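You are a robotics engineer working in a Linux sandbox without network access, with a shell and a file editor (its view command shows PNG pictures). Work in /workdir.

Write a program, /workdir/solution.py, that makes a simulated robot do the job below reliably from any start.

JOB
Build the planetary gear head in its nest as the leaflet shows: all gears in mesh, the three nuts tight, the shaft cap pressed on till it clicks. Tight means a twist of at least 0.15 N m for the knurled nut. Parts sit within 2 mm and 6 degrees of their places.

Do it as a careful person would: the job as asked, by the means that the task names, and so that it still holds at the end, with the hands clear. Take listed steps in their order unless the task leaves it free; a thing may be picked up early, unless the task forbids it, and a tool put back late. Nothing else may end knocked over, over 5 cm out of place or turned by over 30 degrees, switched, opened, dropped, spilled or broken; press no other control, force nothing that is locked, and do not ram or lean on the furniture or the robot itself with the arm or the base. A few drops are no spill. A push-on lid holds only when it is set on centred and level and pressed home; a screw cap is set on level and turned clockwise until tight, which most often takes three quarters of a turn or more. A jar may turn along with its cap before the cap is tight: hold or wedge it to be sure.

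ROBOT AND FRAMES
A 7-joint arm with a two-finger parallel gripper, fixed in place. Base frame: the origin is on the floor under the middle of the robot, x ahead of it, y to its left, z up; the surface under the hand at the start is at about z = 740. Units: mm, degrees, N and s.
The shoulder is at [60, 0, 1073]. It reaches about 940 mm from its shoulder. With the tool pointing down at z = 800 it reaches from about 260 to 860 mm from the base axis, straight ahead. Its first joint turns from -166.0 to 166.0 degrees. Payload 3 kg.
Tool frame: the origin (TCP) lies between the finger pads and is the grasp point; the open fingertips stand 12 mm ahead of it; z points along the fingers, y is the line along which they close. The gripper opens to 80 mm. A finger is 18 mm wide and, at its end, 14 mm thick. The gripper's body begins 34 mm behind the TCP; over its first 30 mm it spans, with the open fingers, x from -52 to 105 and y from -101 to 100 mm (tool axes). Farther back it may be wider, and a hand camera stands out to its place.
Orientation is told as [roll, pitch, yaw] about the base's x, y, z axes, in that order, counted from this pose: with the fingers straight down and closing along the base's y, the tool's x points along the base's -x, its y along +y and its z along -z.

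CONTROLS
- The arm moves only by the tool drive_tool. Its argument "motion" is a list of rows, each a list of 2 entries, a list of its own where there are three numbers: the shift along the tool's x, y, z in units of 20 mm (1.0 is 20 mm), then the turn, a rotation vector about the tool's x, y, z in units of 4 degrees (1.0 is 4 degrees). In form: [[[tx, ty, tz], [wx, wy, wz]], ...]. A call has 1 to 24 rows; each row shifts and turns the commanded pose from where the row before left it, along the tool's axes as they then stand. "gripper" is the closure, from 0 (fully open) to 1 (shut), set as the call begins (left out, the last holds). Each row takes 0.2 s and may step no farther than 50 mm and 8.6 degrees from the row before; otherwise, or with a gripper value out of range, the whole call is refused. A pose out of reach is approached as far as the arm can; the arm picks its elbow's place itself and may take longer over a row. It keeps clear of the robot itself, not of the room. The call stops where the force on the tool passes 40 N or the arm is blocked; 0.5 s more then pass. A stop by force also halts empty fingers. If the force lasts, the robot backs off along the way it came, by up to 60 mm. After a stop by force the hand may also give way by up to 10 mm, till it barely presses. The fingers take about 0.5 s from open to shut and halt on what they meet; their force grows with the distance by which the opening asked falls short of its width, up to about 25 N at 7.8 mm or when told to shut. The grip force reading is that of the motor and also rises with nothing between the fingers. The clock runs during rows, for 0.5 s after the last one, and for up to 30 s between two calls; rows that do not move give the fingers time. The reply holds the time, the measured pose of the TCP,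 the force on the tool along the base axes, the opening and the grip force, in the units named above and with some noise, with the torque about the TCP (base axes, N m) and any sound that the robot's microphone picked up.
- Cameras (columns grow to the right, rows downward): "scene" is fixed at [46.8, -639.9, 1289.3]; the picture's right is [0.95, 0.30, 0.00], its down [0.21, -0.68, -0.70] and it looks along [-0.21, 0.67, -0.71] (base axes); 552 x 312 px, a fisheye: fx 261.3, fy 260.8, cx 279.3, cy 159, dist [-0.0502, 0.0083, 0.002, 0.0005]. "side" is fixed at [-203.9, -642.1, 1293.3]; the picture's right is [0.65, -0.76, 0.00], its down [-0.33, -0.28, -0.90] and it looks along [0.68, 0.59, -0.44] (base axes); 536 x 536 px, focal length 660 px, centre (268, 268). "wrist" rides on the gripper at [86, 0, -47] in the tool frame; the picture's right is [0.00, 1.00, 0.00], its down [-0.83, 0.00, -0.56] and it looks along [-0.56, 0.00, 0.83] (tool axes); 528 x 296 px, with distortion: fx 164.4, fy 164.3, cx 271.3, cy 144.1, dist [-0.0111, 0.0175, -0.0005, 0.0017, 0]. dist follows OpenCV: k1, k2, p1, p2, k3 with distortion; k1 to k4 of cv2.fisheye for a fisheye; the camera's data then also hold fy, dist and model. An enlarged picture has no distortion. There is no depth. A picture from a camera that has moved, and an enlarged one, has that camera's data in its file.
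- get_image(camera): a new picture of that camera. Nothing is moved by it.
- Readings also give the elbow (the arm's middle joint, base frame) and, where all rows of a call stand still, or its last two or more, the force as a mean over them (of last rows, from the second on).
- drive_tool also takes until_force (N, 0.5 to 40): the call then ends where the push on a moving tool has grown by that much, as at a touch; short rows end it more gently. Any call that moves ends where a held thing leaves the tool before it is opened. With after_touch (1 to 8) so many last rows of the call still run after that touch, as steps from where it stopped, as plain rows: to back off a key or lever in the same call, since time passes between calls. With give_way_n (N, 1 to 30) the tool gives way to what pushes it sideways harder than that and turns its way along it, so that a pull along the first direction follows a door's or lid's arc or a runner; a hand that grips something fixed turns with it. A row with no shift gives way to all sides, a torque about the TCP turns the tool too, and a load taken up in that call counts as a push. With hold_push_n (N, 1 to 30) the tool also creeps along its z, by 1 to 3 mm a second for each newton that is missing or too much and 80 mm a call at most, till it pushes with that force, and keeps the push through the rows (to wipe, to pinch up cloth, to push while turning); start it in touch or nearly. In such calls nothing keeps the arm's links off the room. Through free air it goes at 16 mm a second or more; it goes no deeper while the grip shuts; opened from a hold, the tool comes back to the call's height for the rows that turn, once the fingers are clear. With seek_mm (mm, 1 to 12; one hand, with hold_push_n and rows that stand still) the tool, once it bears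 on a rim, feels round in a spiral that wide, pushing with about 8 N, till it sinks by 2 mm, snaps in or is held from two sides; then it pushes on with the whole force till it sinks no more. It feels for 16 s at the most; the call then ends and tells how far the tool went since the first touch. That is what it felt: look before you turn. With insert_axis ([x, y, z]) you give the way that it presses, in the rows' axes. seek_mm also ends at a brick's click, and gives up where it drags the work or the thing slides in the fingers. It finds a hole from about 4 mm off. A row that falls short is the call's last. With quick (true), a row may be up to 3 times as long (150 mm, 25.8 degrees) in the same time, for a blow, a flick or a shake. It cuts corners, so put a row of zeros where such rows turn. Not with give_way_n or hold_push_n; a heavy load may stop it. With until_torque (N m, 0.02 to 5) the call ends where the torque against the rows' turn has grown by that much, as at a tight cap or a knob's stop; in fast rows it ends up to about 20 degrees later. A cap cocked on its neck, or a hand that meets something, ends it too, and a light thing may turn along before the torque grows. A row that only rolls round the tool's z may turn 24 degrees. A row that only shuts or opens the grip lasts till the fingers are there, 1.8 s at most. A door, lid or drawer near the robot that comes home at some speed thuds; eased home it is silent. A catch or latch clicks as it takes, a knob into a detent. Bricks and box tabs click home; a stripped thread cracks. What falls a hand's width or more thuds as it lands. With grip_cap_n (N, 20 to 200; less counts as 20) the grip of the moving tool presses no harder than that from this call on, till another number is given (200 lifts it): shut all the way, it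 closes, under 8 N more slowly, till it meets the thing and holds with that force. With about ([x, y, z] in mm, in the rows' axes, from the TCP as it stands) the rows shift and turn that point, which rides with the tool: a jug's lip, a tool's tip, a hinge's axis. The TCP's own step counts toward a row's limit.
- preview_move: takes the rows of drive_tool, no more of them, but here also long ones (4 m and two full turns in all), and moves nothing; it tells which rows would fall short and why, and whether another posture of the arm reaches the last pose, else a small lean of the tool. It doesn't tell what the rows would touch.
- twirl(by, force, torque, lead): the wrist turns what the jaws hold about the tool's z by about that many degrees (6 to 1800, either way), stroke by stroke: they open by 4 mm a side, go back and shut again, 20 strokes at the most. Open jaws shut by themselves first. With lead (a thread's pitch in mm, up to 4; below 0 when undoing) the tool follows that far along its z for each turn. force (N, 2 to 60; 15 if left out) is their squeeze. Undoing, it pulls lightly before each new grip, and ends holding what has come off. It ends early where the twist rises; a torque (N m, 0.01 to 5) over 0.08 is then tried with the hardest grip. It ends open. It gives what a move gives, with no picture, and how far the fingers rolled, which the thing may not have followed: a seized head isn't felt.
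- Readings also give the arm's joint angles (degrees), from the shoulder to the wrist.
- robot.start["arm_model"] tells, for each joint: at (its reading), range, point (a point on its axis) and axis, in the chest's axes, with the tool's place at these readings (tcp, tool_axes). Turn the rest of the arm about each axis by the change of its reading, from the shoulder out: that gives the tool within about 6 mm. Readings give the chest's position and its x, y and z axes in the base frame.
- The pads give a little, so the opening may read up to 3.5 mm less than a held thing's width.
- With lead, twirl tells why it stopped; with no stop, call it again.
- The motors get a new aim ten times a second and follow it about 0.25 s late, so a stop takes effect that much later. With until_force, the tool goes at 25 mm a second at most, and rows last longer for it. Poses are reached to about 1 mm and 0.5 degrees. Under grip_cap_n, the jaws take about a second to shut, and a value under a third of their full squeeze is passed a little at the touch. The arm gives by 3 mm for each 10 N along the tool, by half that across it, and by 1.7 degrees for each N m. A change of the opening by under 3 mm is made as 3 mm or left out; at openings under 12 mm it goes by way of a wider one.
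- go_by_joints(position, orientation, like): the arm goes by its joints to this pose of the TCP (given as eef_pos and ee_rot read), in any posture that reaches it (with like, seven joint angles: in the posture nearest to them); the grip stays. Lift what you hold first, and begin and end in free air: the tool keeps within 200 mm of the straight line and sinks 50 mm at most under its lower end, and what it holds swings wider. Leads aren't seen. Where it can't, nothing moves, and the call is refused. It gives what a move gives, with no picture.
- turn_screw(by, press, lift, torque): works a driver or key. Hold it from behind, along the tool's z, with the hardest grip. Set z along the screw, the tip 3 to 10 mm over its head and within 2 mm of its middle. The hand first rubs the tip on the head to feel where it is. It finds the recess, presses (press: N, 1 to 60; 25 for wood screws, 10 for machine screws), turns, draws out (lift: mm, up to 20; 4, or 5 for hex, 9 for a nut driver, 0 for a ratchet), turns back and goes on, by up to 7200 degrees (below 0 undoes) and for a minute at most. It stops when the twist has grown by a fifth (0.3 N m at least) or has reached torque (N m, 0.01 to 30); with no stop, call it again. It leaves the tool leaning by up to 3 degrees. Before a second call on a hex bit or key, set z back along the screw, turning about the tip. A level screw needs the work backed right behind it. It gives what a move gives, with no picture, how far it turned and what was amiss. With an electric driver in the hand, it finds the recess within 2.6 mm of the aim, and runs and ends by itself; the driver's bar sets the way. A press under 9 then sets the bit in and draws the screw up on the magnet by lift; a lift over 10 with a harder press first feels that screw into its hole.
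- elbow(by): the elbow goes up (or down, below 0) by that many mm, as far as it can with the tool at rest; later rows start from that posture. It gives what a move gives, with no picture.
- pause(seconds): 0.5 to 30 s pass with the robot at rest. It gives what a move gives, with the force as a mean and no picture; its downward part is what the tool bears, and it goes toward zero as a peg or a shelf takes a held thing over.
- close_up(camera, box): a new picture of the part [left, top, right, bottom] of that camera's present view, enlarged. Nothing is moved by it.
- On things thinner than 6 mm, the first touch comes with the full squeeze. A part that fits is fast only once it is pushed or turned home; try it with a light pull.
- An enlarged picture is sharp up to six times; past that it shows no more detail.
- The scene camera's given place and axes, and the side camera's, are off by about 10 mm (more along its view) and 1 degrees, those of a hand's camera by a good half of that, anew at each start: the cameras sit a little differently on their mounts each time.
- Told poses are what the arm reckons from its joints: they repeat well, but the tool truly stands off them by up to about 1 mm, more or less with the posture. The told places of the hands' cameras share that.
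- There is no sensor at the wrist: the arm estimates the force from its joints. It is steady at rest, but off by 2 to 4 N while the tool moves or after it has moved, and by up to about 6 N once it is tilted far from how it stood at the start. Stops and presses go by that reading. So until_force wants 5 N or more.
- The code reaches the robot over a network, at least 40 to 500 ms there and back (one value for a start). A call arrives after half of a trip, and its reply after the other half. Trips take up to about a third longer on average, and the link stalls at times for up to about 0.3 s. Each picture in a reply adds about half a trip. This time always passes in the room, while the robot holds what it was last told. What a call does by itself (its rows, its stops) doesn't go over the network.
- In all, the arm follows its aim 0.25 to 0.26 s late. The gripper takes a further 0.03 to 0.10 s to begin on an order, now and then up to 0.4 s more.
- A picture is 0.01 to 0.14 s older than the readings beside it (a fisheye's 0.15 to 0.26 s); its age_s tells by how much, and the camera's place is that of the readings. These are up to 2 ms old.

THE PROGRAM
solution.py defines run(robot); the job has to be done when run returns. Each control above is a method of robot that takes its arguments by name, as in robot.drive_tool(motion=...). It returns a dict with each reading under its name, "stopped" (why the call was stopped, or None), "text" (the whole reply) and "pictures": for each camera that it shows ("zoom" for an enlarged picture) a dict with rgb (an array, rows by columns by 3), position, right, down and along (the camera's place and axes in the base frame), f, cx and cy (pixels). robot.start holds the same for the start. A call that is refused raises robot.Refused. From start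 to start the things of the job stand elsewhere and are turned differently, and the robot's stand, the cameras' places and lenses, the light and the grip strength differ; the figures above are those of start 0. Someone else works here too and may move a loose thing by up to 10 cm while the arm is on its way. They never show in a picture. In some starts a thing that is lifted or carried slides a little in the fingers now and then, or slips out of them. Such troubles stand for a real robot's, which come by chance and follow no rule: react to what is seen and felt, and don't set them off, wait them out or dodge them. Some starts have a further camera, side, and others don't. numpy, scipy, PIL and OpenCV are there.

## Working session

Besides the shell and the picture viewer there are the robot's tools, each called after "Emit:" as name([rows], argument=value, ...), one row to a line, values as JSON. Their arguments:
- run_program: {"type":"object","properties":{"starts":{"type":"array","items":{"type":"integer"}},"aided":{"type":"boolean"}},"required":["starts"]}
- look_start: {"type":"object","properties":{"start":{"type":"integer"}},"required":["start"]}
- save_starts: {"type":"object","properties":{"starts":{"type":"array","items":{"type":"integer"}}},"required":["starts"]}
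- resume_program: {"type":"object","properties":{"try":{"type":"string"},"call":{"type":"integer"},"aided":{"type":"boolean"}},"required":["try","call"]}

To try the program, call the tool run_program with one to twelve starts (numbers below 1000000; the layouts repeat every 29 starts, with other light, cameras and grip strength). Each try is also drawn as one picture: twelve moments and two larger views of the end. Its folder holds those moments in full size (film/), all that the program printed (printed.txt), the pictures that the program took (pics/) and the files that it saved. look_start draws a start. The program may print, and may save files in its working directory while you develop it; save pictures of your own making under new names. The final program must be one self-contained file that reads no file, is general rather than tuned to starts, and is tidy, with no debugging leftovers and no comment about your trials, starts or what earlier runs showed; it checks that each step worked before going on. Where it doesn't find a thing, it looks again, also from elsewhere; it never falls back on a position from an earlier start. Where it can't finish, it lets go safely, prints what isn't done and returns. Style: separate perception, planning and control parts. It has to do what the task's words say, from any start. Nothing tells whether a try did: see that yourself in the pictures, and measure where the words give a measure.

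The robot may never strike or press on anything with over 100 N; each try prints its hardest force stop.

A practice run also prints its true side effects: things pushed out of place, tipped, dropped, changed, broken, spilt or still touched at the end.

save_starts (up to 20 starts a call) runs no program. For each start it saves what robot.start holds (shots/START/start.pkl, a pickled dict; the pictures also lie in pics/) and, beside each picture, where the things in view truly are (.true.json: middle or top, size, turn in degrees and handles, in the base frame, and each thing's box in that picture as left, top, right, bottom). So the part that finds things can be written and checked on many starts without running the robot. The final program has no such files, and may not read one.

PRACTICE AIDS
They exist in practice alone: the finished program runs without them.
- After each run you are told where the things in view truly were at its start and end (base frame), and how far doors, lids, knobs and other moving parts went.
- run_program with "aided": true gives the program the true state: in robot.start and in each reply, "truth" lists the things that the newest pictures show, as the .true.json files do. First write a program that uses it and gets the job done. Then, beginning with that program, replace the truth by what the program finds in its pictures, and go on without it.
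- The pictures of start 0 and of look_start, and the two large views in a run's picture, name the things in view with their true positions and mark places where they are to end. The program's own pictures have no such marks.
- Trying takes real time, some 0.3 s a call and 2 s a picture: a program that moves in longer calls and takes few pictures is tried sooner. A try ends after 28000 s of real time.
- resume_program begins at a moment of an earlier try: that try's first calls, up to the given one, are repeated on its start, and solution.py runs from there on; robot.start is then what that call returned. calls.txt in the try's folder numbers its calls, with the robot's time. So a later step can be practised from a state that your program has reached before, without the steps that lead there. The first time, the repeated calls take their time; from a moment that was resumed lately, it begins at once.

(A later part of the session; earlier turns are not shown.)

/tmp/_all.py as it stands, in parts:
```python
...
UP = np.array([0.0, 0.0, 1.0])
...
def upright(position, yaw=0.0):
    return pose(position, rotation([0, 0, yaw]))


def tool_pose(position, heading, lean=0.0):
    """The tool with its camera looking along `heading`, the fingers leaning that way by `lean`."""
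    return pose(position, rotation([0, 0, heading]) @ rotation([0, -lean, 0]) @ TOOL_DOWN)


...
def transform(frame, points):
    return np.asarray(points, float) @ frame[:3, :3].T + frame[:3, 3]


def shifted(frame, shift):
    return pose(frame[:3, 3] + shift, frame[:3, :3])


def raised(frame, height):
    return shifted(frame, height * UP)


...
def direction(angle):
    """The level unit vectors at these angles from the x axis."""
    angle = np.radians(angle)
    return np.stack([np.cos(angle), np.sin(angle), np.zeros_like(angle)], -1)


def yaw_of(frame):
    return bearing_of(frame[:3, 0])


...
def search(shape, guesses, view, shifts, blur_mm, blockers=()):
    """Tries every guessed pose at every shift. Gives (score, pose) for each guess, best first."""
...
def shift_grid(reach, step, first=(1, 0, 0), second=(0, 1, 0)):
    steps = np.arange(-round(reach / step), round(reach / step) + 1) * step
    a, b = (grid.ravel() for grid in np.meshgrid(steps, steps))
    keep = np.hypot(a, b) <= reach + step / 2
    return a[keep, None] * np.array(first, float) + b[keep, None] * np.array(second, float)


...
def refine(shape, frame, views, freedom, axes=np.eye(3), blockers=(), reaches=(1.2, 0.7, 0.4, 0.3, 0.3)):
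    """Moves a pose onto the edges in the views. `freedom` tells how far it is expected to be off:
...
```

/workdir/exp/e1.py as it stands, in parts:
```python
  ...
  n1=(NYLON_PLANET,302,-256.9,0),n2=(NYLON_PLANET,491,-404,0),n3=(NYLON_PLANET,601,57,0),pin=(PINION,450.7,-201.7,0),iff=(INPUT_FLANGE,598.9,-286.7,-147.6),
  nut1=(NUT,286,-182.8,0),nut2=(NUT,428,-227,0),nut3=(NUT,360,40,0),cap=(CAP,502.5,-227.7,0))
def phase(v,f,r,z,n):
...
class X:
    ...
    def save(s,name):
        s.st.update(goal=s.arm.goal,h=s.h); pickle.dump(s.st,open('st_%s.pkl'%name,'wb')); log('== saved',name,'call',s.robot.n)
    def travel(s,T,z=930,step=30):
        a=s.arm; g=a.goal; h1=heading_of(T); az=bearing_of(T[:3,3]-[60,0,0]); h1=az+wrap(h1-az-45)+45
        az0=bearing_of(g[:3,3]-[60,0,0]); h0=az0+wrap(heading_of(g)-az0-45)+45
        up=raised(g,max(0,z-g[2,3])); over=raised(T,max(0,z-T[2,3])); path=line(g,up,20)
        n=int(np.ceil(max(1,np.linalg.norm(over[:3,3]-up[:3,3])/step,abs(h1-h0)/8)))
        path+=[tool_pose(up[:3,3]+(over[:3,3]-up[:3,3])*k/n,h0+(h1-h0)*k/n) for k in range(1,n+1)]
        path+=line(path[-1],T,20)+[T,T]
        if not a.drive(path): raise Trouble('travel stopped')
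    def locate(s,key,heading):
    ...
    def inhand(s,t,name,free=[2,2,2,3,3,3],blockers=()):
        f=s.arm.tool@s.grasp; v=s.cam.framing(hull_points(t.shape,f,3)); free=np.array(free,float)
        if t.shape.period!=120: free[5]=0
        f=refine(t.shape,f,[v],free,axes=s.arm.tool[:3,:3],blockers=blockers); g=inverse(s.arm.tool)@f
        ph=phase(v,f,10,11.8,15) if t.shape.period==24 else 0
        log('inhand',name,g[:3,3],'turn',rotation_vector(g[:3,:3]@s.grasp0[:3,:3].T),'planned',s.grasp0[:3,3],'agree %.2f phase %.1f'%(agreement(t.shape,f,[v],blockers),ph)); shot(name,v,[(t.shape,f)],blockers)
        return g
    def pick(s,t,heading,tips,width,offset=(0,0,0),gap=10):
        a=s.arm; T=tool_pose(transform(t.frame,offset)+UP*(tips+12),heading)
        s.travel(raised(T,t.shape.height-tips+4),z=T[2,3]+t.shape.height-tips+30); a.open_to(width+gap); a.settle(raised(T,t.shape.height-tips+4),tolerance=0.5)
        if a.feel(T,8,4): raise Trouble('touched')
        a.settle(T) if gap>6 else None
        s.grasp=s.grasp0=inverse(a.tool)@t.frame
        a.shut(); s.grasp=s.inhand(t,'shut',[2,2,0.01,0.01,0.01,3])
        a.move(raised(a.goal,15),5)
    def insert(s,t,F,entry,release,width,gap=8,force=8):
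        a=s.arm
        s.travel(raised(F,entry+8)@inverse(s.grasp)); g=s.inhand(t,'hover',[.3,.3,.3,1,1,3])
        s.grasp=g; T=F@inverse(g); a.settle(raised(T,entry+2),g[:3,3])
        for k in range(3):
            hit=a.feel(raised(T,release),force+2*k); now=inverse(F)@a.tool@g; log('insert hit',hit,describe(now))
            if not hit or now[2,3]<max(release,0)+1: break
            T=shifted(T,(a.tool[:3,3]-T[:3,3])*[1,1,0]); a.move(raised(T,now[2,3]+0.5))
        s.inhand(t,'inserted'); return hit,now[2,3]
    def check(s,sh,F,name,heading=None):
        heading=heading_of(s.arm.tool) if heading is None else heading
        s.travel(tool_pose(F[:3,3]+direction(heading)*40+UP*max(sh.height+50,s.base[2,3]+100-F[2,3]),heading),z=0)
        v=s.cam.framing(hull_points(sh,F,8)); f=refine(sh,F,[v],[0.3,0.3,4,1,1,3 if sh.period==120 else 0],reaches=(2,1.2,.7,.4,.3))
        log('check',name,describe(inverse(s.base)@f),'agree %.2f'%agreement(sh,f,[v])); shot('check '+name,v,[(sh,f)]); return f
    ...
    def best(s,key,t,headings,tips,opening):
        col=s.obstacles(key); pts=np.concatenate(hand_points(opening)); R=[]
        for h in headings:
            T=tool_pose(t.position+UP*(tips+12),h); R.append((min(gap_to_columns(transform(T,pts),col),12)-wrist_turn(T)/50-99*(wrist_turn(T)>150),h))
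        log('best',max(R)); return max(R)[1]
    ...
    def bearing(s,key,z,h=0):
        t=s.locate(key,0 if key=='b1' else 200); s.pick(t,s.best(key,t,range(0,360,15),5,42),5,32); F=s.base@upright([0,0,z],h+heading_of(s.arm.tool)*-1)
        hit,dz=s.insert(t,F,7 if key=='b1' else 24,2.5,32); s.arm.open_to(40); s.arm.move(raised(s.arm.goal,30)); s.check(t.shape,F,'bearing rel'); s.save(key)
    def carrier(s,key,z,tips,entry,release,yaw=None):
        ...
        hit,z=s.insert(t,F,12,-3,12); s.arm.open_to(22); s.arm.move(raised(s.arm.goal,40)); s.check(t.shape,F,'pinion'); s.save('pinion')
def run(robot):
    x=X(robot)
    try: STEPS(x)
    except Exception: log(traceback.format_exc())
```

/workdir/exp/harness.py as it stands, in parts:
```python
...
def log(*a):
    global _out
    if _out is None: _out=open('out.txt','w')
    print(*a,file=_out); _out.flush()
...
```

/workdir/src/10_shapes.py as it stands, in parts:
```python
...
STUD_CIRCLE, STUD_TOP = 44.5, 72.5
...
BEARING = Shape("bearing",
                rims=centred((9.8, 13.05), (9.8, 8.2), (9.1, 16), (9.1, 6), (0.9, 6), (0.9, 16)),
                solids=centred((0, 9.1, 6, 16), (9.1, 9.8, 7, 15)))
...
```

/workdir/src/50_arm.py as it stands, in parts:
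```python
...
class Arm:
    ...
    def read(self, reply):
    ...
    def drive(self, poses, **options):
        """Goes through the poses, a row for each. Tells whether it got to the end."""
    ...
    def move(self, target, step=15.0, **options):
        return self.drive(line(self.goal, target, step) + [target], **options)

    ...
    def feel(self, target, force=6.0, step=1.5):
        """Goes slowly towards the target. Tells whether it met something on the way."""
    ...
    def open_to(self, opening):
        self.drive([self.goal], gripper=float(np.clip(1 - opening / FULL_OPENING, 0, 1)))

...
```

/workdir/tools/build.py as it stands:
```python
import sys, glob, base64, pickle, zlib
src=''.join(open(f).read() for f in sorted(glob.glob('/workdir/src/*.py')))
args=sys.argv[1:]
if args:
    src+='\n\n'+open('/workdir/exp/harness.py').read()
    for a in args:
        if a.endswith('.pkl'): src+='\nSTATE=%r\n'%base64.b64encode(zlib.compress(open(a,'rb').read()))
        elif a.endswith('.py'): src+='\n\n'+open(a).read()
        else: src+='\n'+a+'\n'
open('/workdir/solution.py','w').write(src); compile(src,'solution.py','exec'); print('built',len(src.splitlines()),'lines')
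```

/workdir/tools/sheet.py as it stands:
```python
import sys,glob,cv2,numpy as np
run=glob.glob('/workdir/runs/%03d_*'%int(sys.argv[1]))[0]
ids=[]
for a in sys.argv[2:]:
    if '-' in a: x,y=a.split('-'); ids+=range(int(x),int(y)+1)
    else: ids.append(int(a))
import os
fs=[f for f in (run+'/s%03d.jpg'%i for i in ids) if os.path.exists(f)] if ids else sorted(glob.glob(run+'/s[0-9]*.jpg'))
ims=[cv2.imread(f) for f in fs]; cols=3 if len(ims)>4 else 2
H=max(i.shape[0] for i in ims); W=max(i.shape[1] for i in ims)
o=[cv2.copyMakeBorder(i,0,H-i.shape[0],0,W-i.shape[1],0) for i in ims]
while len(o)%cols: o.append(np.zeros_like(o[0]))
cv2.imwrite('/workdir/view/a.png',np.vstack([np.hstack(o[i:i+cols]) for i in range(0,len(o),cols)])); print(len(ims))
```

```bash
cd /workdir; grep -v '^    \.\|shot\|grip' runs/012_start0/out.txt | cut -c1-200
```

```text
located of [607.14 149.85 740.27] yaw -175.6 tilt 0.0 score 0.66 agree 0.67
   #7 drive n7 until=8 t12 [626.4 190.7 802.2] [0.0 0.0 64.5] F[3 -2 1] w26.0 g0 J7=-35 
inhand shut [44.38 -0.5  61.93] turn [-0. -0. -0.] planned [44.57  0.19 61.93] agree 0.67 phase 0.0
inhand hover [43.39 -0.55 61.6 ] turn [ 0.01 -0.69 -0.06] planned [44.57  0.19 61.93] agree 0.62 phase 0.0
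   #20 drive n9 until=8 t34 [505.6 99.6 835.7] [0.0 0.6 -0.1] F[-1 -1 1] w5.9 g25 J7=17 stopped in row 9: the force on the tool changed by as much as was asked; the commanded pose now lies on the row'
insert hit True [0.45 0.03 0.55] yaw -0.0 tilt 0.1
inhand inserted [43.48 -0.55 61.11] turn [-0.01 -0.05 -0.22] planned [44.57  0.19 61.93] agree 0.68 phase 0.0
check flange [0.19 0.14 0.59] yaw 0.2 tilt 0.1 agree 0.70
== saved flange call 25
located b1 [347.52 145.58 740.05] yaw -0.0 tilt 0.0 score 0.70 agree 0.77
best (11.162901275334285, 30)
   #30 drive n3 until=8 t46 [347.6 145.7 757.2] [-0.1 0.0 30.0] F[1 0 0] w41.8 g0 J7=21 
inhand shut [-0.21 -0.55 17.15] turn [0. 0. 0.] planned [ 0.13 -0.03 17.15] agree 0.71 phase 0.0
inhand hover [-0.22 -0.39 17.16] turn [ 0.06  0.4  -0.  ] planned [ 0.13 -0.03 17.15] agree 0.66 phase 0.0
   #37 drive n5 until=8 t56 [460.8 99.6 807.5] [-0.2 -0.6 -0.1] F[1 0 0] w30.9 g25 J7=30 stopped in row 5: the force on the tool changed by as much as was asked; the commanded pose now lies on the row
insert hit True [0.05 0.09 5.34] yaw -0.0 tilt 0.3
   #39 drive n3 until=10 t59 [460.8 99.6 807.4] [-0.2 -0.6 -0.1] F[0 0 1] w30.9 g25 J7=30 stopped in row 3: the force on the tool changed by as much as was asked; the commanded pose now lies on the ro
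insert hit True [0.05 0.09 5.24] yaw -0.0 tilt 0.3
   #41 drive n3 until=12 t61 [460.9 99.6 807.1] [-0.2 -0.7 -0.1] F[-1 -1 8] w30.9 g25 J7=31 
insert hit False [0.17 0.15 4.94] yaw -0.0 tilt 0.3
inhand inserted [-0.73 -0.39 17.26] turn [ 0.04  0.54 -0.  ] planned [ 0.13 -0.03 17.15] agree 0.71 phase 0.0
check bearing rel [-0.05 0.07 10.73] yaw -30.0 tilt 0.4 agree 0.30
== saved b1 call 46
located oc [468.38 -23.20 739.89] yaw -42.6 tilt 0.0 score 0.51 agree 0.69
best (11.79455125136576, 45)
   #51 drive n6 until=8 t75 [468.6 -22.9 796.7] [0.0 0.1 44.9] F[2 -3 1] w64.9 g0 J7=-32 
inhand shut [ 0.7  -0.63 57.21] turn [-0.   -0.   -0.98] planned [ 0.05 -0.37 57.21] agree 0.47 phase 0.0
inhand hover [-0.05 -0.32 57.05] turn [-0.27 -0.61 -0.71] planned [ 0.05 -0.37 57.21] agree 0.65 phase 0.0
   #61 drive n24 until=8 t94 [460.7 99.1 817.2] [-0.2 0.5 -0.8] F[0 -1 0] w54.6 g25 J7=33 
   #62 drive n8 until=8 t96 [461.0 99.2 810.1] [-0.2 0.5 -0.8] F[1 0 -2] w54.6 g25 J7=35 stopped in row 8: the force on the tool changed by as much as was asked; the commanded pose now lies on the row
insert hit True [0.39 -0.58 4.05] yaw 0.1 tilt 0.2
   #64 drive n3 until=10 t99 [460.5 98.8 809.7] [-0.2 0.5 -0.8] F[2 0 0] w54.6 g25 J7=35 stopped in row 3: the force on the tool changed by as much as was asked; the commanded pose now lies on the row
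insert hit True [0.77 -1.09 3.65] yaw 0.1 tilt 0.2
   #66 drive n3 until=12 t101 [460.0 98.7 809.2] [-0.2 0.3 -0.8] F[4 0 3] w54.6 g25 J7=35 
insert hit False [0.86 -1.40 3.15] yaw 0.1 tilt 0.4
inhand inserted [-0.81  0.09 56.72] turn [-0.55 -1.51 -0.82] planned [ 0.05 -0.37 57.21] agree 0.68 phase 0.0
check oc [-0.38 -1.36 -22.43] yaw -88.2 tilt 0.7 agree 0.50
== saved oc call 71
located tall [486.22 224.96 739.64] yaw 85.3 tilt 0.0 score 0.47 agree 0.63
best (11.749719113335686, np.float64(85.33882630716617))
   #79 drive n4 until=8 t120 [485.4 224.5 773.8] [0.0 0.1 85.4] F[1 -2 0] w79.8 g0 J7=-18 
inhand shut [-1.06 -0.62 34.16] turn [ 0.   -0.   -0.04] planned [-0.58 -0.78 34.16] agree 0.66 phase 0.0
inhand hover [-1.36 -0.64 33.99] turn [-0.07  0.09 -0.06] planned [-0.58 -0.78 34.16] agree 0.67 phase 0.0
   #89 drive n24 until=8 t141 [459.8 99.5 847.2] [-0.1 0.1 -0.2] F[0 0 -6] w75.8 g25 J7=-3 
   #90 drive n23 until=8 t146 [459.7 99.7 821.0] [-0.1 0.1 -0.2] F[-1 -1 -4] w75.6 g24 J7=-12 stopped in row 19: the force on the tool changed by as much as was asked; the commanded pose now lies on t
insert hit True [-0.11 -0.11 5.01] yaw -0.1 tilt 0.1
   #92 drive n6 until=10 t148 [459.8 99.6 820.8] [-0.1 0.1 -0.2] F[0 -1 -6] w75.6 g24 J7=-12 stopped in row 3: the force on the tool changed by as much as was asked; the commanded pose now lies on the
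insert hit True [-0.01 -0.21 4.81] yaw -0.1 tilt 0.1
   #94 drive n6 until=12 t150 [460.0 99.6 820.5] [-0.1 0.1 -0.2] F[-1 0 -5] w75.8 g26 J7=-12 stopped in row 5: the force on the tool changed by as much as was asked; the commanded pose now lies on the
insert hit True [0.19 -0.21 4.51] yaw -0.1 tilt 0.1
inhand inserted [-1.24 -0.79 33.77] turn [ 0.26 -0.11 -0.58] planned [-0.58 -0.78 34.16] agree 0.19 phase 0.0
check tall [-0.72 -0.05 7.00] yaw -0.3 tilt 1.3 agree 0.59
== saved tall call 100
located s1 [383.17 330.95 740.04] yaw 0.5 tilt 0.0 score 0.39 agree 0.90
check pins [0.46 -0.08 -22.13] yaw -87.9 tilt 0.9 agree 0.79
best (11.997185631324358, np.float64(90.54096162537729))
   #109 drive n3 until=8 t173 [383.2 330.7 758.7] [0.0 0.1 90.6] F[0 1 1] w33.6 g0 J7=-82 
inhand shut [ 0.82 -0.66 18.66] turn [-0.  0. -0.] planned [-0.28  0.03 18.66] agree 0.91 phase -0.4
planet heading off radial 0.25710393249215713
inhand hover [ 0.73 -0.61 18.54] turn [-0.01 -0.07 -0.  ] planned [-0.28  0.03 18.66] agree 0.19 phase -4.6
   #119 drive n6 until=8 t192 [461.6 79.3 827.8] [-0.1 0.0 -87.7] F[0 1 0] w23.5 g24 J7=79 stopped in row 6: the force on the tool changed by as much as was asked; the commanded pose now lies on the r
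insert hit True [0.82 -1.18 7.96] yaw 0.0 tilt 0.2
   #121 drive n2 until=10 t194 [461.5 79.5 826.7] [-0.1 0.0 -87.9] F[-1 -1 6] w23.5 g25 J7=79 
insert hit False [0.91 -1.38 6.86] yaw -0.2 tilt 0.2
inhand inserted [-0.18  0.62 17.83] turn [ 0.32 -4.   -0.  ] planned [-0.28  0.03 18.66] agree 0.87 phase 0.1
check s1 [0.72 -20.23 27.08] yaw -177.7 tilt 0.0 agree 0.18
== saved s1 call 126
located s2 [554.19 567.48 740.06] yaw -1.0 tilt 0.0 score 0.40 agree 0.82
check pins [0.36 -1.48 -22.31] yaw -86.0 tilt 0.9 agree 0.50
best (11.900193839565647, np.float64(88.95877812677536))
   #141 drive n3 until=8 t234 [554.6 567.5 758.6] [0.0 0.0 89.1] F[0 0 -1] w34.6 g0 J7=-19 
inhand shut [-1.14 -0.7  19.04] turn [ 0. -0. -0.] planned [ 0.33  0.41 19.04] agree 0.79 phase -0.3
planet heading off radial -5.073737205341757
inhand hover [-0.76 -0.54 19.58] turn [-0.01  0.17  0.  ] planned [ 0.33  0.41 19.04] agree 0.97 phase -1.0
   #157 drive n6 until=8 t261 [476.7 110.4 826.3] [0.0 0.1 28.9] F[0 -2 1] w23.5 g25 J7=18 
insert hit False [-0.07 -0.34 5.42] yaw -0.0 tilt 0.3
inhand inserted [-0.35 -0.78 19.47] turn [0.14 0.3  0.  ] planned [ 0.33  0.41 19.04] agree 0.94 phase -1.3
check s2 [16.73 11.33 29.15] yaw -61.1 tilt 0.2 agree 0.56
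== saved s2 call 162
located s3 [660.04 407.30 740.06] yaw -1.9 tilt 0.0 score 0.38 agree 0.79
check pins [0.34 -0.37 -22.21] yaw -84.3 tilt 0.9 agree 0.58
best (11.939609577857258, np.float64(436.14879582863296))
   #174 drive n3 until=8 t292 [660.4 407.1 758.4] [0.0 0.0 76.2] F[0 0 -2] w34.6 g0 J7=-17 
inhand shut [-0.79 -0.6  18.74] turn [ 0. -0.  0.] planned [ 0.25  0.2  18.74] agree 0.78 phase -0.0
planet heading off radial 1.924452677774127
inhand hover [-0.58 -0.35 19.07] turn [-0.16  0.15  0.  ] planned [ 0.25  0.2  18.74] agree 0.49 phase 0.7
   #186 drive n6 until=8 t312 [442.4 107.3 831.6] [0.0 0.1 157.5] F[3 -1 -1] w23.5 g25 J7=-92 stopped in row 5: the force on the tool changed by as much as was asked; the commanded pose now lies on th
insert hit True [0.25 0.69 11.23] yaw -0.0 tilt 0.3
   #188 drive n5 until=10 t314 [442.4 107.1 826.4] [0.0 0.1 157.5] F[0 -2 0] w23.5 g25 J7=-91 
insert hit False [0.06 0.65 6.03] yaw -0.0 tilt 0.3
inhand inserted [ 0.21 -0.08 18.65] turn [ 0.55 -1.29 -0.  ] planned [ 0.25  0.2  18.74] agree 0.93 phase 0.1
check s3 [-18.68 7.86 30.12] yaw 79.7 tilt 0.1 agree 0.87
== saved s3 call 193
located sc [378.95 -75.62 739.83] yaw -21.8 tilt 0.0 score 0.59 agree 0.76
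best (11.966767638185438, 30)
   #199 drive n6 until=8 t331 [378.9 -75.5 764.4] [-0.1 0.0 30.0] F[1 -2 2] w64.7 g0 J7=16 
inhand shut [ 1.22 -0.54 24.57] turn [ 0. -0. -0.] planned [ 0.02 -0.09 24.57] agree 0.58 phase 0.0
inhand hover [ 0.71 -0.35 24.34] turn [ 0.02 -0.63  0.54] planned [ 0.02 -0.09 24.57] agree 0.67 phase 0.0
   #207 drive n9 until=8 t347 [461.9 99.6 829.0] [0.0 0.6 0.4] F[0 0 1] w54.6 g26 J7=30 stopped in row 9: the force on the tool changed by as much as was asked; the commanded pose now lies on the row'
insert hit True [-0.22 -0.05 3.37] yaw -0.0 tilt 0.1
   #209 drive n3 until=10 t349 [461.8 99.8 829.0] [0.0 0.6 0.5] F[-3 0 6] w54.6 g26 J7=30 
insert hit False [-0.44 -0.00 3.37] yaw 0.1 tilt 0.1
inhand inserted [ 0.71 -0.51 24.25] turn [ 0.25 -0.83  0.4 ] planned [ 0.02 -0.09 24.57] agree 0.59 phase 0.0
check sc [-0.33 0.48 31.81] yaw -51.6 tilt 0.5 agree 0.60
== saved sc call 214
located short [576.72 -68.34 739.75] yaw 7.8 tilt 0.0 score 0.58 agree 0.73
best (11.406446712191018, np.float64(7.7886249949708555))
   #219 drive n4 until=8 t363 [576.7 -68.4 761.6] [0.0 0.0 7.8] F[1 0 1] w79.8 g0 J7=11 
inhand shut [-0.66 -0.54 21.85] turn [ 0.   -0.   -0.02] planned [-0.02  0.06 21.85] agree 0.51 phase 0.0
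inhand hover [-0.55 -0.67 21.85] turn [ 0.21  0.48 -0.29] planned [-0.02  0.06 21.85] agree 0.20 phase 0.0
   #227 drive n24 until=8 t379 [460.1 99.8 839.4] [0.0 -0.5 -0.1] F[3 -2 -2] w75.6 g25 J7=31 stopped in row 23: the force on the tool changed by as much as was asked; the commanded pose now lies on th
insert hit True [-0.27 0.03 4.55] yaw 0.3 tilt 0.2
   #229 drive n6 until=10 t381 [460.2 99.7 839.2] [0.1 -0.4 -0.1] F[1 0 -4] w75.6 g25 J7=31 stopped in row 4: the force on the tool changed by as much as was asked; the commanded pose now lies on the 
insert hit True [-0.21 -0.04 4.35] yaw 0.3 tilt 0.1
   #231 drive n6 until=12 t383 [460.2 99.5 839.2] [0.1 -0.4 -0.1] F[1 0 -4] w75.6 g25 J7=31 stopped in row 4: the force on the tool changed by as much as was asked; the commanded pose now lies on the 
insert hit True [-0.20 -0.24 4.35] yaw 0.3 tilt 0.1
inhand inserted [-0.57 -0.48 21.66] turn [0.27 0.28 0.02] planned [-0.02  0.06 21.85] agree 0.23 phase 0.0
check short [-0.36 -0.04 38.38] yaw -0.2 tilt 0.1 agree 0.70
== saved short call 237
located n1 [301.91 -257.16 740.05] yaw -7.3 tilt 0.0 score 0.34 agree 0.70
check pins [0.53 0.02 30.05] yaw -52.3 tilt 0.2 agree 0.81
best (11.9918839568192, np.float64(358.6551302376961))
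   #245 drive n3 until=8 t406 [301.9 -257.5 759.2] [0.0 -0.1 -1.5] F[1 0 0] w34.0 g0 J7=-14 
inhand shut [ 0.46 -0.23 19.05] turn [ 0. -0. -0.] planned [ 0.33  0.13 19.05] agree 0.81 phase 1.0
planet heading off radial -3.466632066499642
inhand hover [ 0.63 -0.24 19.33] turn [-0.03 -0.22  0.  ] planned [ 0.33  0.13 19.05] agree 0.77 phase 0.8
   #257 drive n6 until=8 t426 [473.0 84.0 848.0] [0.1 0.1 123.9] F[2 -2 -1] w23.5 g25 J7=-100 stopped in row 5: the force on the tool changed by as much as was asked; the commanded pose now lies on th
insert hit True [0.41 -0.32 9.77] yaw -0.1 tilt 0.1
   #259 drive n4 until=10 t428 [472.5 84.1 844.9] [0.1 0.1 123.9] F[2 1 -1] w23.5 g25 J7=-99 stopped in row 4: the force on the tool changed by as much as was asked; the commanded pose now lies on the
insert hit True [0.74 0.07 6.67] yaw -0.1 tilt 0.1
   #261 drive n2 until=12 t430 [472.5 84.0 844.8] [0.0 0.2 123.8] F[1 1 2] w23.5 g25 J7=-99 
insert hit False [0.62 0.08 6.57] yaw -0.2 tilt 0.1
inhand inserted [ 1.52 -0.34 19.18] turn [0.09 2.48 0.  ] planned [ 0.33  0.13 19.05] agree 0.81 phase 0.4
check n1 [12.46 -16.03 46.78] yaw 118.2 tilt 0.3 agree 0.72
== saved n1 call 266
located n2 [490.23 -405.74 740.06] yaw 4.7 tilt 0.0 score 0.35 agree 0.65
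check pins [0.42 -0.09 29.99] yaw -52.8 tilt 0.0 agree 0.70
best (11.94032320741867, np.float64(358.69410460262225))
   #276 drive n3 until=8 t458 [490.8 -405.8 759.5] [0.0 -0.2 -1.1] F[1 -1 0] w34.6 g0 J7=-23 
inhand shut [ 0.05 -0.25 19.54] turn [-0. -0. -0.] planned [ 0.14  0.06 19.54] agree 0.80 phase 0.5
planet heading off radial -2.1912705416348217
inhand hover [ 0.1  -0.58 19.65] turn [ 0.08 -0.2  -0.  ] planned [ 0.14  0.06 19.54] agree 0.78 phase -0.6
   #287 drive n6 until=8 t477 [468.5 118.1 844.6] [-0.1 0.0 65.1] F[1 -2 4] w23.5 g25 J7=-29 
insert hit False [0.00 -0.03 6.05] yaw -0.0 tilt 0.2
inhand inserted [ 0.98 -0.76 19.39] turn [-0.05 -0.41  0.  ] planned [ 0.14  0.06 19.54] agree 0.80 phase 0.1
check n2 [7.90 18.63 46.26] yaw 71.0 tilt 0.2 agree 0.49
== saved n2 call 292
located n3 [601.22 55.66 740.06] yaw -8.3 tilt 0.0 score 0.39 agree 0.64
check pins [-0.13 -0.74 29.89] yaw -51.6 tilt 0.4 agree 0.59
best (11.657166160215132, np.float64(393.7298808369232))
   #300 drive n3 until=8 t495 [601.5 55.7 758.9] [-0.1 0.0 33.9] F[0 0 1] w32.5 g0 J7=4 
inhand shut [-0.97 -0.45 18.84] turn [ 0. -0. -0.] planned [ 0.25  0.15 18.84] agree 0.72 phase 0.3
planet heading off radial 6.426148697463418
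inhand hover [-1.09 -0.62 18.67] turn [ 0.02 -0.27 -0.  ] planned [ 0.25  0.15 18.84] agree 0.73 phase -1.6
   #308 drive n6 until=8 t507 [439.9 96.2 844.2] [-0.1 0.3 14.8] F[0 -1 0] w23.5 g25 J7=-17 stopped in row 6: the force on the tool changed by as much as was asked; the commanded pose now lies on the 
insert hit True [0.12 -0.33 6.62] yaw -0.1 tilt 0.0
   #310 drive n2 until=10 t509 [440.1 96.2 844.1] [0.0 0.3 14.9] F[-2 -2 6] w23.5 g25 J7=-17 
insert hit False [0.27 -0.21 6.52] yaw -0.0 tilt 0.1
inhand inserted [-0.33 -0.43 18.65] turn [-0.03  0.1   0.  ] planned [ 0.25  0.15 18.84] agree 0.80 phase -0.4
check n3 [-19.98 -3.28 46.53] yaw -27.2 tilt 0.2 agree 0.59
== saved n3 call 315
located pin [450.44 -201.99 740.00] yaw 0.0 tilt 0.0 score 0.44 agree 0.89
best (11.947082213380648, 15)
   #320 drive n7 until=8 t524 [450.3 -201.7 778.8] [-0.1 0.0 14.8] F[0 -1 0] w21.6 g0 J7=0 
inhand shut [ 0.68 -0.38 39.  ] turn [-0.  0.  0.] planned [ 0.13 -0.2  39.  ] agree 0.61 phase 0.0
inhand hover [ 0.28 -0.19 38.76] turn [-0.11 -0.31 -0.  ] planned [ 0.13 -0.2  39.  ] agree 0.60 phase 0.0
   #332 drive n12 until=8 t545 [461.9 99.6 859.9] [-0.3 0.3 -0.3] F[1 -2 -1] w11.3 g25 J7=8 stopped in row 10: the force on the tool changed by as much as was asked; the commanded pose now lies on the
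insert hit True [0.26 0.19 2.55] yaw 0.0 tilt 0.1
   #334 drive n5 until=10 t547 [462.2 99.5 859.9] [-0.3 0.3 -0.3] F[0 -1 -1] w11.3 g25 J7=8 stopped in row 3: the force on the tool changed by as much as was asked; the commanded pose now lies on the 
insert hit True [0.58 0.17 2.55] yaw 0.0 tilt 0.1
   #336 drive n5 until=12 t549 [462.5 99.5 859.8] [-0.3 0.3 -0.3] F[0 -1 -1] w11.3 g25 J7=8 stopped in row 4: the force on the tool changed by as much as was asked; the commanded pose now lies on the 
insert hit True [0.87 0.25 2.45] yaw 0.0 tilt 0.1
inhand inserted [-0.5  -0.41 39.1 ] turn [ 0.21 -1.02 -0.  ] planned [ 0.13 -0.2  39.  ] agree 0.78 phase 0.0
check pinion [0.61 0.23 48.81] yaw -15.0 tilt 0.6 agree 0.65
== saved pinion call 342
located iff [598.16 -286.49 739.37] yaw -147.6 tilt 0.0 score 0.58 agree 0.65
best (11.691275940242283, np.float64(32.40756238715281))
   #349 drive n4 until=8 t568 [598.7 -286.9 760.4] [0.1 0.0 32.2] F[1 -3 -2] w50.4 g0 J7=-99 
inhand shut [ 0.42  0.65 21.43] turn [ 0.   -0.   -0.09] planned [-0.03  0.66 21.43] agree 0.20 phase 0.0
inhand hover [ 0.66  0.69 21.61] turn [ 0.31  0.57 -0.72] planned [-0.03  0.66 21.43] agree 0.22 phase 0.0
   #367 drive n24 until=8 t601 [460.4 99.0 864.7] [0.6 -0.3 -61.0] F[0 0 0] w39.7 g25 J7=24 stopped in row 19: the force on the tool changed by as much as was asked; the commanded pose now lies on the
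insert hit True [-0.17 0.82 11.10] yaw 0.0 tilt 0.3
   #369 drive n10 until=10 t605 [460.6 99.0 853.7] [0.3 -0.4 -61.0] F[0 -1 1] w39.7 g25 J7=24 stopped in row 10: the force on the tool changed by as much as was asked; the commanded pose now lies on t
insert hit True [-0.05 0.74 0.09] yaw 0.0 tilt 0.2
inhand inserted [ 0.25  0.37 22.21] turn [ 0.74  0.81 -0.48] planned [-0.03  0.66 21.43] agree 0.28 phase 0.0
check iff [-0.30 -0.06 58.99] yaw -0.4 tilt 0.9 agree 0.55
== saved iff call 374
```

```bash
cd /workdir; grep shot runs/012_start0/out.txt | tr '\n' ' ' | sed 's/  shot//g'; python3 tools/sheet.py 12 9 10 14 15 17 18 19 20 22 23 24 25 26 45 46 47 48 50
```

```text
 1 loc of  2 shut  3 hover  4 inserted  5 check flange  6 loc b1  7 shut  8 hover  9 inserted  10 check bearing rel  11 loc oc  12 shut  13 hover  14 inserted  15 check oc  16 loc tall  17 shut  18 hover  19 inserted  20 check tall  21 loc s1  22 check pins  23 shut  24 hover  25 inserted  26 check s1  27 loc s2  28 check pins  29 shut  30 hover  31 inserted  32 check s2  33 loc s3  34 check pins  35 shut  36 hover  37 inserted  38 check s3  39 loc sc  40 shut  41 hover  42 inserted  43 check sc  44 loc short  45 shut  46 hover  47 inserted  48 check short  49 loc n1  50 check pins  51 shut  52 hover  53 inserted  54 check n1  55 loc n2  56 check pins  57 shut  58 hover  59 inserted  60 check n2  61 loc n3  62 check pins  63 shut  64 hover  65 inserted  66 check n3  67 loc pin  68 shut  69 hover  70 inserted  71 check pinion  72 loc iff  73 shut  74 hover  75 inserted  76 check iff 18
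```

View /workdir/view/a.png

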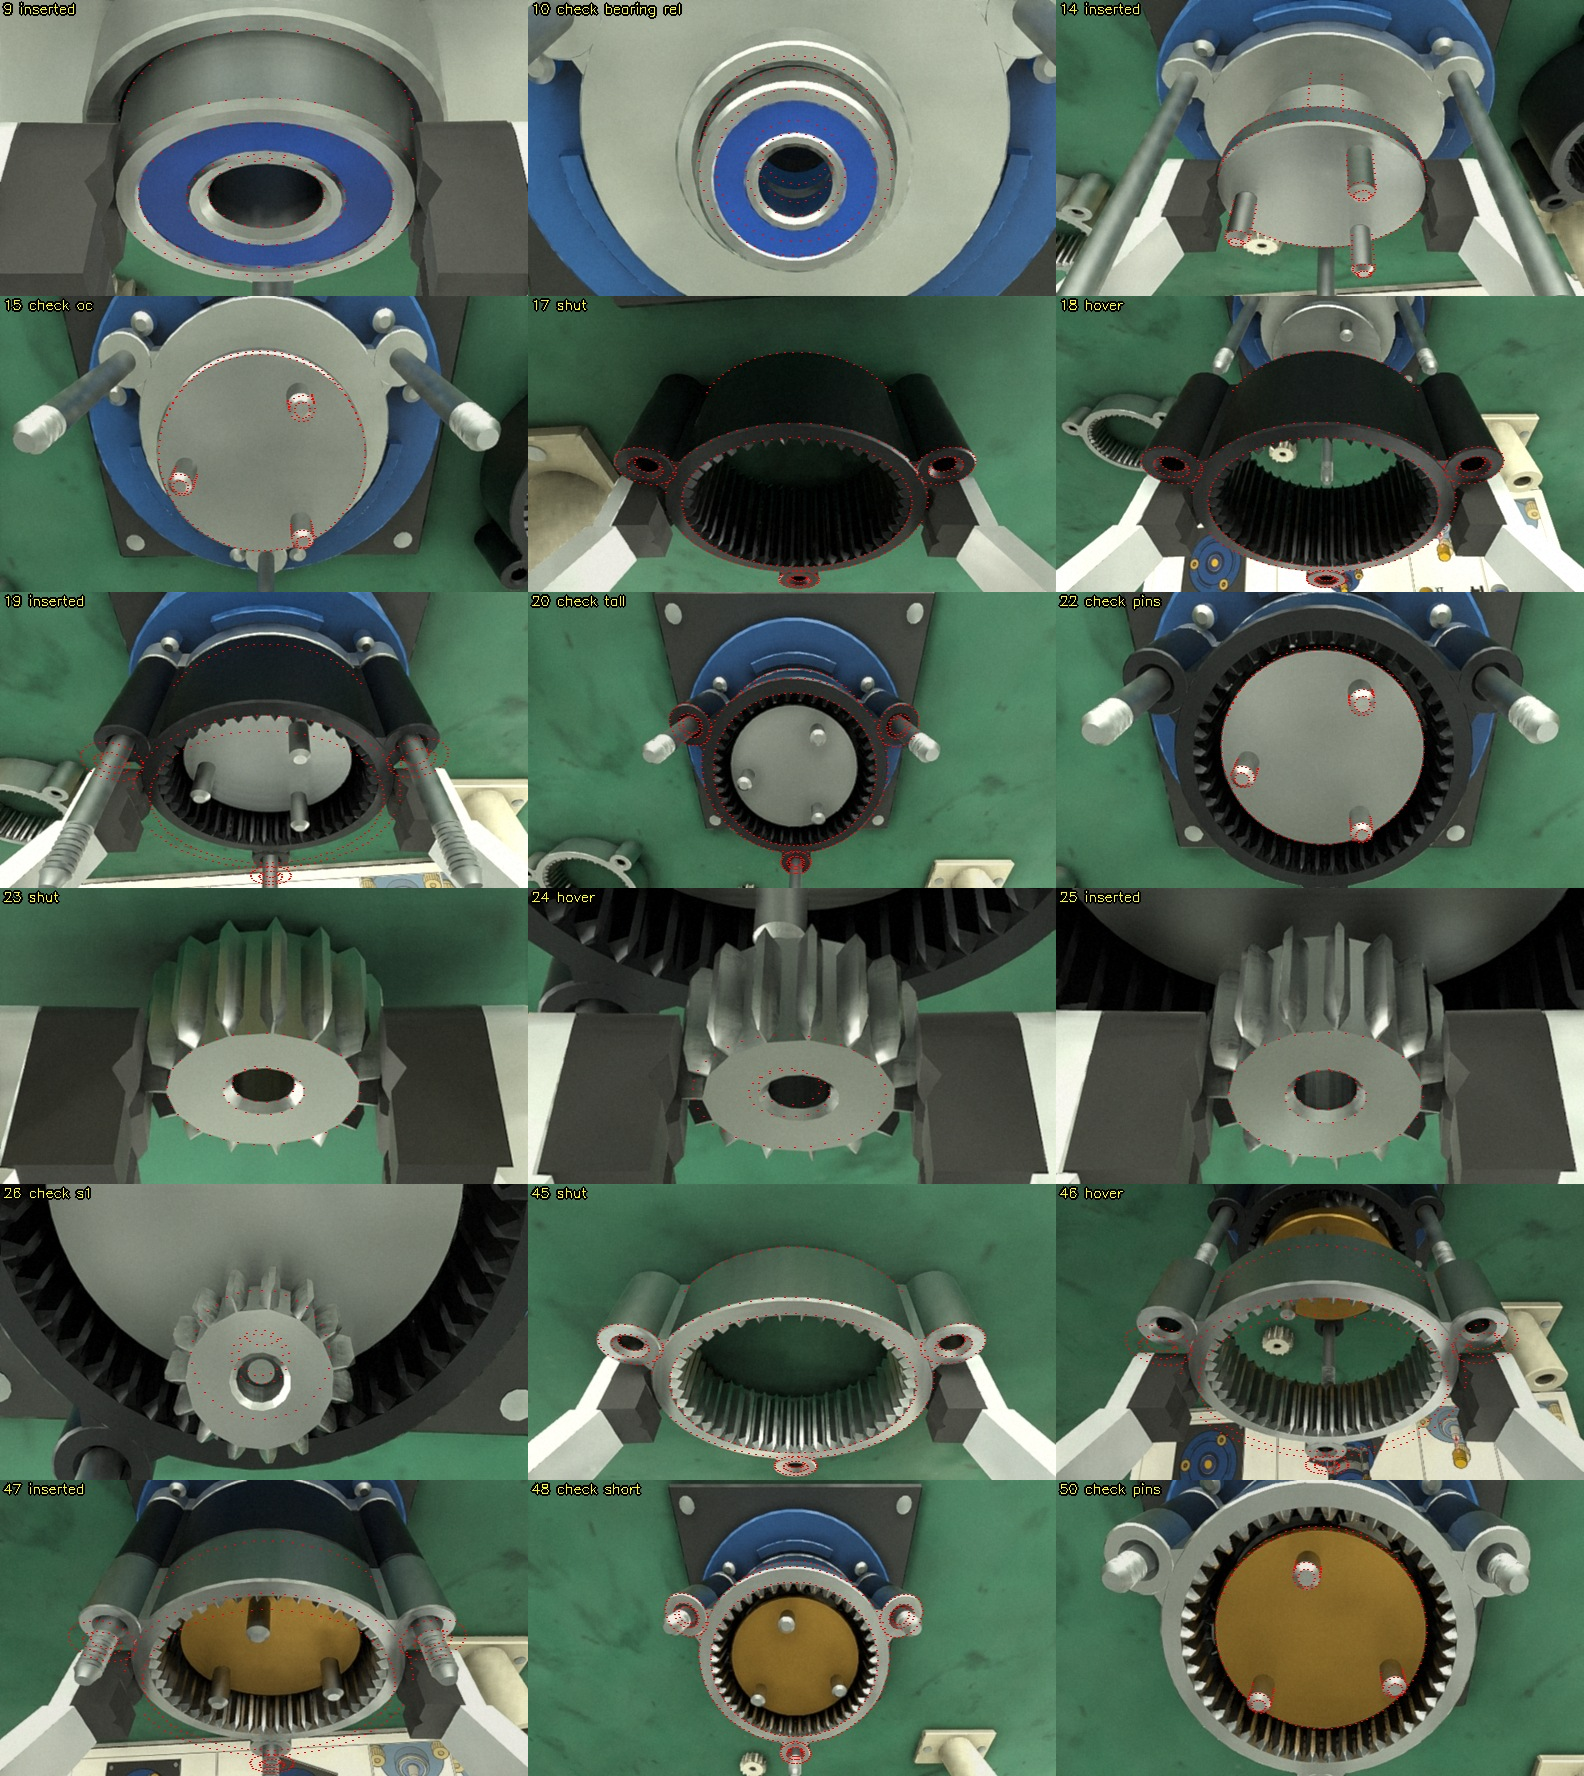

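```bash
cd /workdir; cat > exp/e2.py <<'EOF'
def press(s,point,heading,opening,force,rows=10):
    a=s.arm; T=tool_pose(point+UP*12,heading); a.move(raised(a.goal,max(0,T[2,3]+12-a.goal[2,3]))); a.open_to(opening); s.travel(raised(T,10),z=0)
    hit=a.feel(raised(T,-8),6,1.0); log('touch',hit,'tips at %.1f'%(a.tool[2,3]-12-s.base[2,3]))
    for f in force:
        a.drive([a.goal]*rows,hold_push_n=f); a.goal=shifted(a.goal,UP*(a.tool[2,3]-a.goal[2,3])); log('press',f,'tips at %.1f'%(a.tool[2,3]-12-s.base[2,3]),a.force)
    a.move(raised(a.goal,20))
def STEPS(x):
    F=x.base@upright([0,0,11],0)
    press(x,transform(F,[4,0,15]),0,0,(10,15,20,25,30,30))
    x.check(BEARING,F,'bearing')
EOF
python3 tools/build.py exp/e1.py exp/e2.py runs/012_start0/st_b1.pkl "CALL0=46"; sed -n '44,48p' runs/012_start0/calls.txt | cut -c1-200
```

```text
built 866 lines
44 63.9 s drive_tool
45 65.6 s drive_tool
46 65.7 s close_up
47 68.8 s drive_tool
48 68.9 s close_up
```

Emit:
resume_program(try="012_start0", call=46)

```text
start 0: the program ran to its end; ended at 91 s after 14 calls; force stops 0; side effects: none; picture: runs/013_start0/film.png
truly, at the start (base frame, mm): output flange middle [599.0, 150.0, 776.0], turned -176.0 degrees; gear head bearing middle [608.0, 494.0, 745.0], turned -171.0 degrees; gear head bearing middle [346.0, 146.0, 745.0], turned -129.0 degrees; output carrier middle [467.0, -22.0, 772.0], turned -102.0 degrees; stage carrier middle [379.0, -74.0, 755.0], turned 158.0 degrees; tall ring gear middle [485.0, 233.0, 755.0], turned 85.0 degrees; short ring gear middle [583.0, -66.0, 749.0], turned 8.0 degrees; steel planet gear middle [382.0, 332.0, 746.0], turned 1.0 degrees; steel planet gear middle [553.0, 569.0, 746.0], turned 71.0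 degrees; steel planet gear middle [659.0, 409.0, 746.0], turned -26.0 degrees; nylon planet gear middle [490.0, -404.0, 746.0], turned 29.0 degrees; nylon planet gear middle [600.0, 57.0, 746.0], turned -104.0 degrees; nylon planet gear middle [301.0, -256.0, 746.0], turned -103.0 degrees; input pinion middle [450.0, -201.0, 763.0], turned 115.0 degrees; input flange middle [592.0, -289.0, 749.0], turned -148.0 degrees; knurled nut middle [285.0, -182.0, 748.0], turned 165.0 degrees
truly, at the end (base frame, mm): output flange middle [457.0, 106.0, 810.0], turned 120.0 degrees; gear head bearing middle [608.0, 494.0, 745.0], turned -171.0 degrees; gear head bearing middle [461.0, 100.0, 790.0], turned -159.0 degrees; output carrier middle [467.0, -22.0, 772.0], turned -102.0 degrees; stage carrier middle [379.0, -74.0, 755.0], turned 158.0 degrees; tall ring gear middle [485.0, 233.0, 755.0], turned 85.0 degrees; short ring gear middle [583.0, -66.0, 749.0], turned 8.0 degrees; steel planet gear middle [382.0, 332.0, 746.0], turned 1.0 degrees; steel planet gear middle [553.0, 569.0, 746.0], turned 71.0 degrees; steel planet gear middle [659.0, 409.0, 746.0], turned -26.0 degrees; nylon planet gear middle [490.0, -404.0, 746.0], turned 29.0 degrees; nylon planet gear middle [600.0, 57.0, 746.0], turned -104.0 degrees; nylon planet gear middle [301.0, -256.0, 746.0], turned -103.0 degrees; input pinion middle [450.0, -201.0, 763.0], turned 115.0 degrees; input flange middle [592.0, -289.0, 749.0], turned -148.0 degrees; knurled nut middle [285.0, -182.0, 748.0], turned 165.0 degrees
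```

```bash
cd /workdir; cat runs/013*/out.txt | cut -c1-300
```

```text
    .48 drive n2  t67 [500.9 99.1 873.4] [0.1 0.0 -0.1] F[1 -2 -2] w39.9 g0 J7=17 
   #49 drive n1 gripp=1 t68 [500.9 99.1 873.4] [0.1 0.0 -0.1] F[1 -2 -2] w0.0 g20 J7=17 
    .50 drive n7  t70 [465.2 99.5 821.8] [0.1 0.0 -0.1] F[2 -1 1] w0.0 g20 J7=25 
   #51 drive n18 until=6 t73 [465.7 99.0 812.6] [0.1 0.0 -0.1] F[1 1 -1] w0.0 g20 J7=27 stopped in row 12: the force on the tool changed by as much as was asked; the commanded pose now lies on the row's line, as far along as the tool got
touch True tips at 26.6
   #52 drive n10 hold_=10 t75 [466.0 99.2 810.6] [0.1 -0.1 0.0] F[0 0 9] w0.0 g20 J7=28 
press 10 tips at 24.6 [0.09 0.43 9.2 ]
   #53 drive n10 hold_=15 t78 [466.0 99.2 810.6] [0.1 -0.1 0.0] F[-1 0 15] w0.0 g20 J7=28 
press 15 tips at 24.6 [-1.42  0.   14.52]
   #54 drive n10 hold_=20 t80 [465.8 99.0 807.8] [0.1 -0.1 0.0] F[-3 -1 19] w0.0 g20 J7=28 
press 20 tips at 21.8 [-2.82 -1.17 18.62]
   #55 drive n10 hold_=25 t83 [465.8 99.0 807.8] [0.0 -0.1 0.0] F[-5 -2 25] w0.0 g20 J7=29 
press 25 tips at 21.8 [-4.64 -1.58 24.78]
   #56 drive n10 hold_=30 t86 [465.8 99.0 807.8] [0.0 -0.2 0.0] F[-6 -2 30] w0.0 g19 J7=29 
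press 30 tips at 21.8 [-6.03 -1.96 29.75]
   #57 drive n10 hold_=30 t88 [465.8 99.0 807.8] [0.0 -0.2 0.0] F[-6 -2 30] w0.0 g19 J7=29 
press 30 tips at 21.8 [-6.13 -2.02 30.21]
    .58 drive n3  t89 [465.2 98.6 817.9] [0.0 -0.2 0.0] F[0 0 -1] w0.0 g20 J7=26 
    .59 drive n6  t91 [501.0 99.3 864.4] [0.0 -0.2 0.0] F[-2 -2 -1] w0.0 g19 J7=19 
check bearing [0.34 -0.17 12.41] yaw -0.0 tilt 0.4 agree 0.62
  shot 1 check bearing
```

```bash
cd /workdir; python3 - <<'EOF'
import pickle,numpy as np
s=pickle.load(open('shots/0/start.pkl','rb')); c=s['pictures']['side']
def on(u,v,z):
    d=c['along']+c['right']*(u-c['cx'])/c['f']+c['down']*(v-c['cy'])/c['f']; return c['position']+d*(z-c['position'][2])/d[2]
print(on(179,340,750),on(245,416,750),on(326,383,750),on(121,317,747))
s=open('/workdir/exp/e1.py').read()
s=s.replace("""        f=refine(t.shape,f,[v],free,axes""","""        if free[2]>0.1: f=search(t.shape,[f],v,shift_grid(8,0.4,s.arm.tool[:3,2],(0,0,0)),0.3)[0][1]
        f=refine(t.shape,f,[v],free,axes""")
s=s.replace("g=s.inhand(t,'hover',[.3,.3,.3,1,1,3])","g=s.inhand(t,'hover',[.3,1,.5,1,1,3])")
s=s.replace("s.check(t.shape,F,'bearing rel'); s.save(key)","s.press(transform(F,[4 if key=='b1' else 0,0,15]),h,0 if key=='b1' else 15,[28]); s.check(t.shape,F,'bearing'); s.save(key)")
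s=s.replace("s.insert(t,F,7 if key=='b1' else 24,2.5,32)","s.insert(t,F,7 if key=='b1' else 24,4,32,tries=1)").replace("gap=8,force=8):","gap=8,force=8,tries=3):").replace("for k in range(3):\n            hit","for k in range(tries):\n            hit")
s=s.replace("f=refine(sh,F,[v],[0.3,0.3,4,1,1,3","f=search(sh,[F],v,shift_grid(8,0.4,UP,(0,0,0)),0.3)[0][1]; f=refine(sh,f,[v],[0.3,0.3,4,1,1,3").replace(",reaches=(2,1.2,.7,.4,.3))",")")
s=s.replace("F[:3,3]+direction(heading)*40+UP*max(sh.height+50,s.base[2,3]+100-F[2,3])","F[:3,3]+direction(heading)*10+UP*max(sh.height+40,s.base[2,3]+100-F[2,3])")
j=s.index("def run(robot)")
s=s[:j]+'''    def press(s,point,heading,opening,force,rows=10):
        a=s.arm; T=tool_pose(point+UP*12,heading); a.move(raised(a.goal,max(0,T[2,3]+12-a.goal[2,3]))); a.open_to(opening); s.travel(raised(T,10),z=0)
        hit=a.feel(raised(T,-8),6,1.0); log('touch',hit,'tips at %.1f'%(a.tool[2,3]-12-s.base[2,3]))
        for f in force:
            a.drive([a.goal]*rows,hold_push_n=f); a.goal=shifted(a.goal,UP*(a.tool[2,3]-a.goal[2,3])); log('press',f,'tips at %.1f'%(a.tool[2,3]-12-s.base[2,3]),a.force)
        a.move(raised(a.goal,20))
    def nut(s,key,k):
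        t=s.locate(key,0); h=s.best(key,t,range(0,360,15),10.5,30); s.pick(t,h,10,20)
        F=upright(transform(s.base,STUD_CIRCLE*direction(120*k)+UP*66),yaw_of(t.frame)-h+90)
        hit,z=s.insert(t,F,7,0,20,tries=1); s.save(key+'on')
    def cap(s):
        t=s.locate('cap',0); h=s.best('cap',t,range(0,360,15),3,28); s.pick(t,h,3,17)
        F=s.base@upright([0,0,80],yaw_of(t.frame)-h)
        hit,z=s.insert(t,F,13,0,17,tries=1); s.save('capon')
'''+s[j:]
open('/workdir/exp/e1.py','w').write(s)
EOF
```

```text
[364.12650074  27.49254056 750.        ] [ 294.91844914 -173.9138969   750.        ] [ 421.36764084 -210.65946282  750.        ] [353.12495856 156.45443406 747.        ]
```

```bash
cd /workdir; sed -i 's/nut2=(NUT,428,-227,0),nut3=(NUT,360,40,0)/nut2=(NUT,413,-220,0),nut3=(NUT,357,17.5,0)/' exp/e1.py; python3 tools/build.py exp/e1.py "def STEPS(x):
    x.flange(); x.bearing('b1',11); x.carrier('oc',22.3-47.3,45,46,0); x.ring('tall',8,18)
    for k in range(3): x.planet('s%d'%(k+1),k,OUTPUT_CARRIER,27.3)
    x.carrier('sc',27.3,12,12,0); x.ring('short',39,6)
    for k in range(3): x.planet('n%d'%(k+1),k,STAGE_CARRIER,44.9)
    x.pinion(); x.ring('iff',58,9,40,10,34); x.nut('nut3',0)
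    for k in range(2): x.arm.read(x.robot.twirl(by=1800,lead=1.0,torque=0.25,force=20))
"
```

```text
built 874 lines
```

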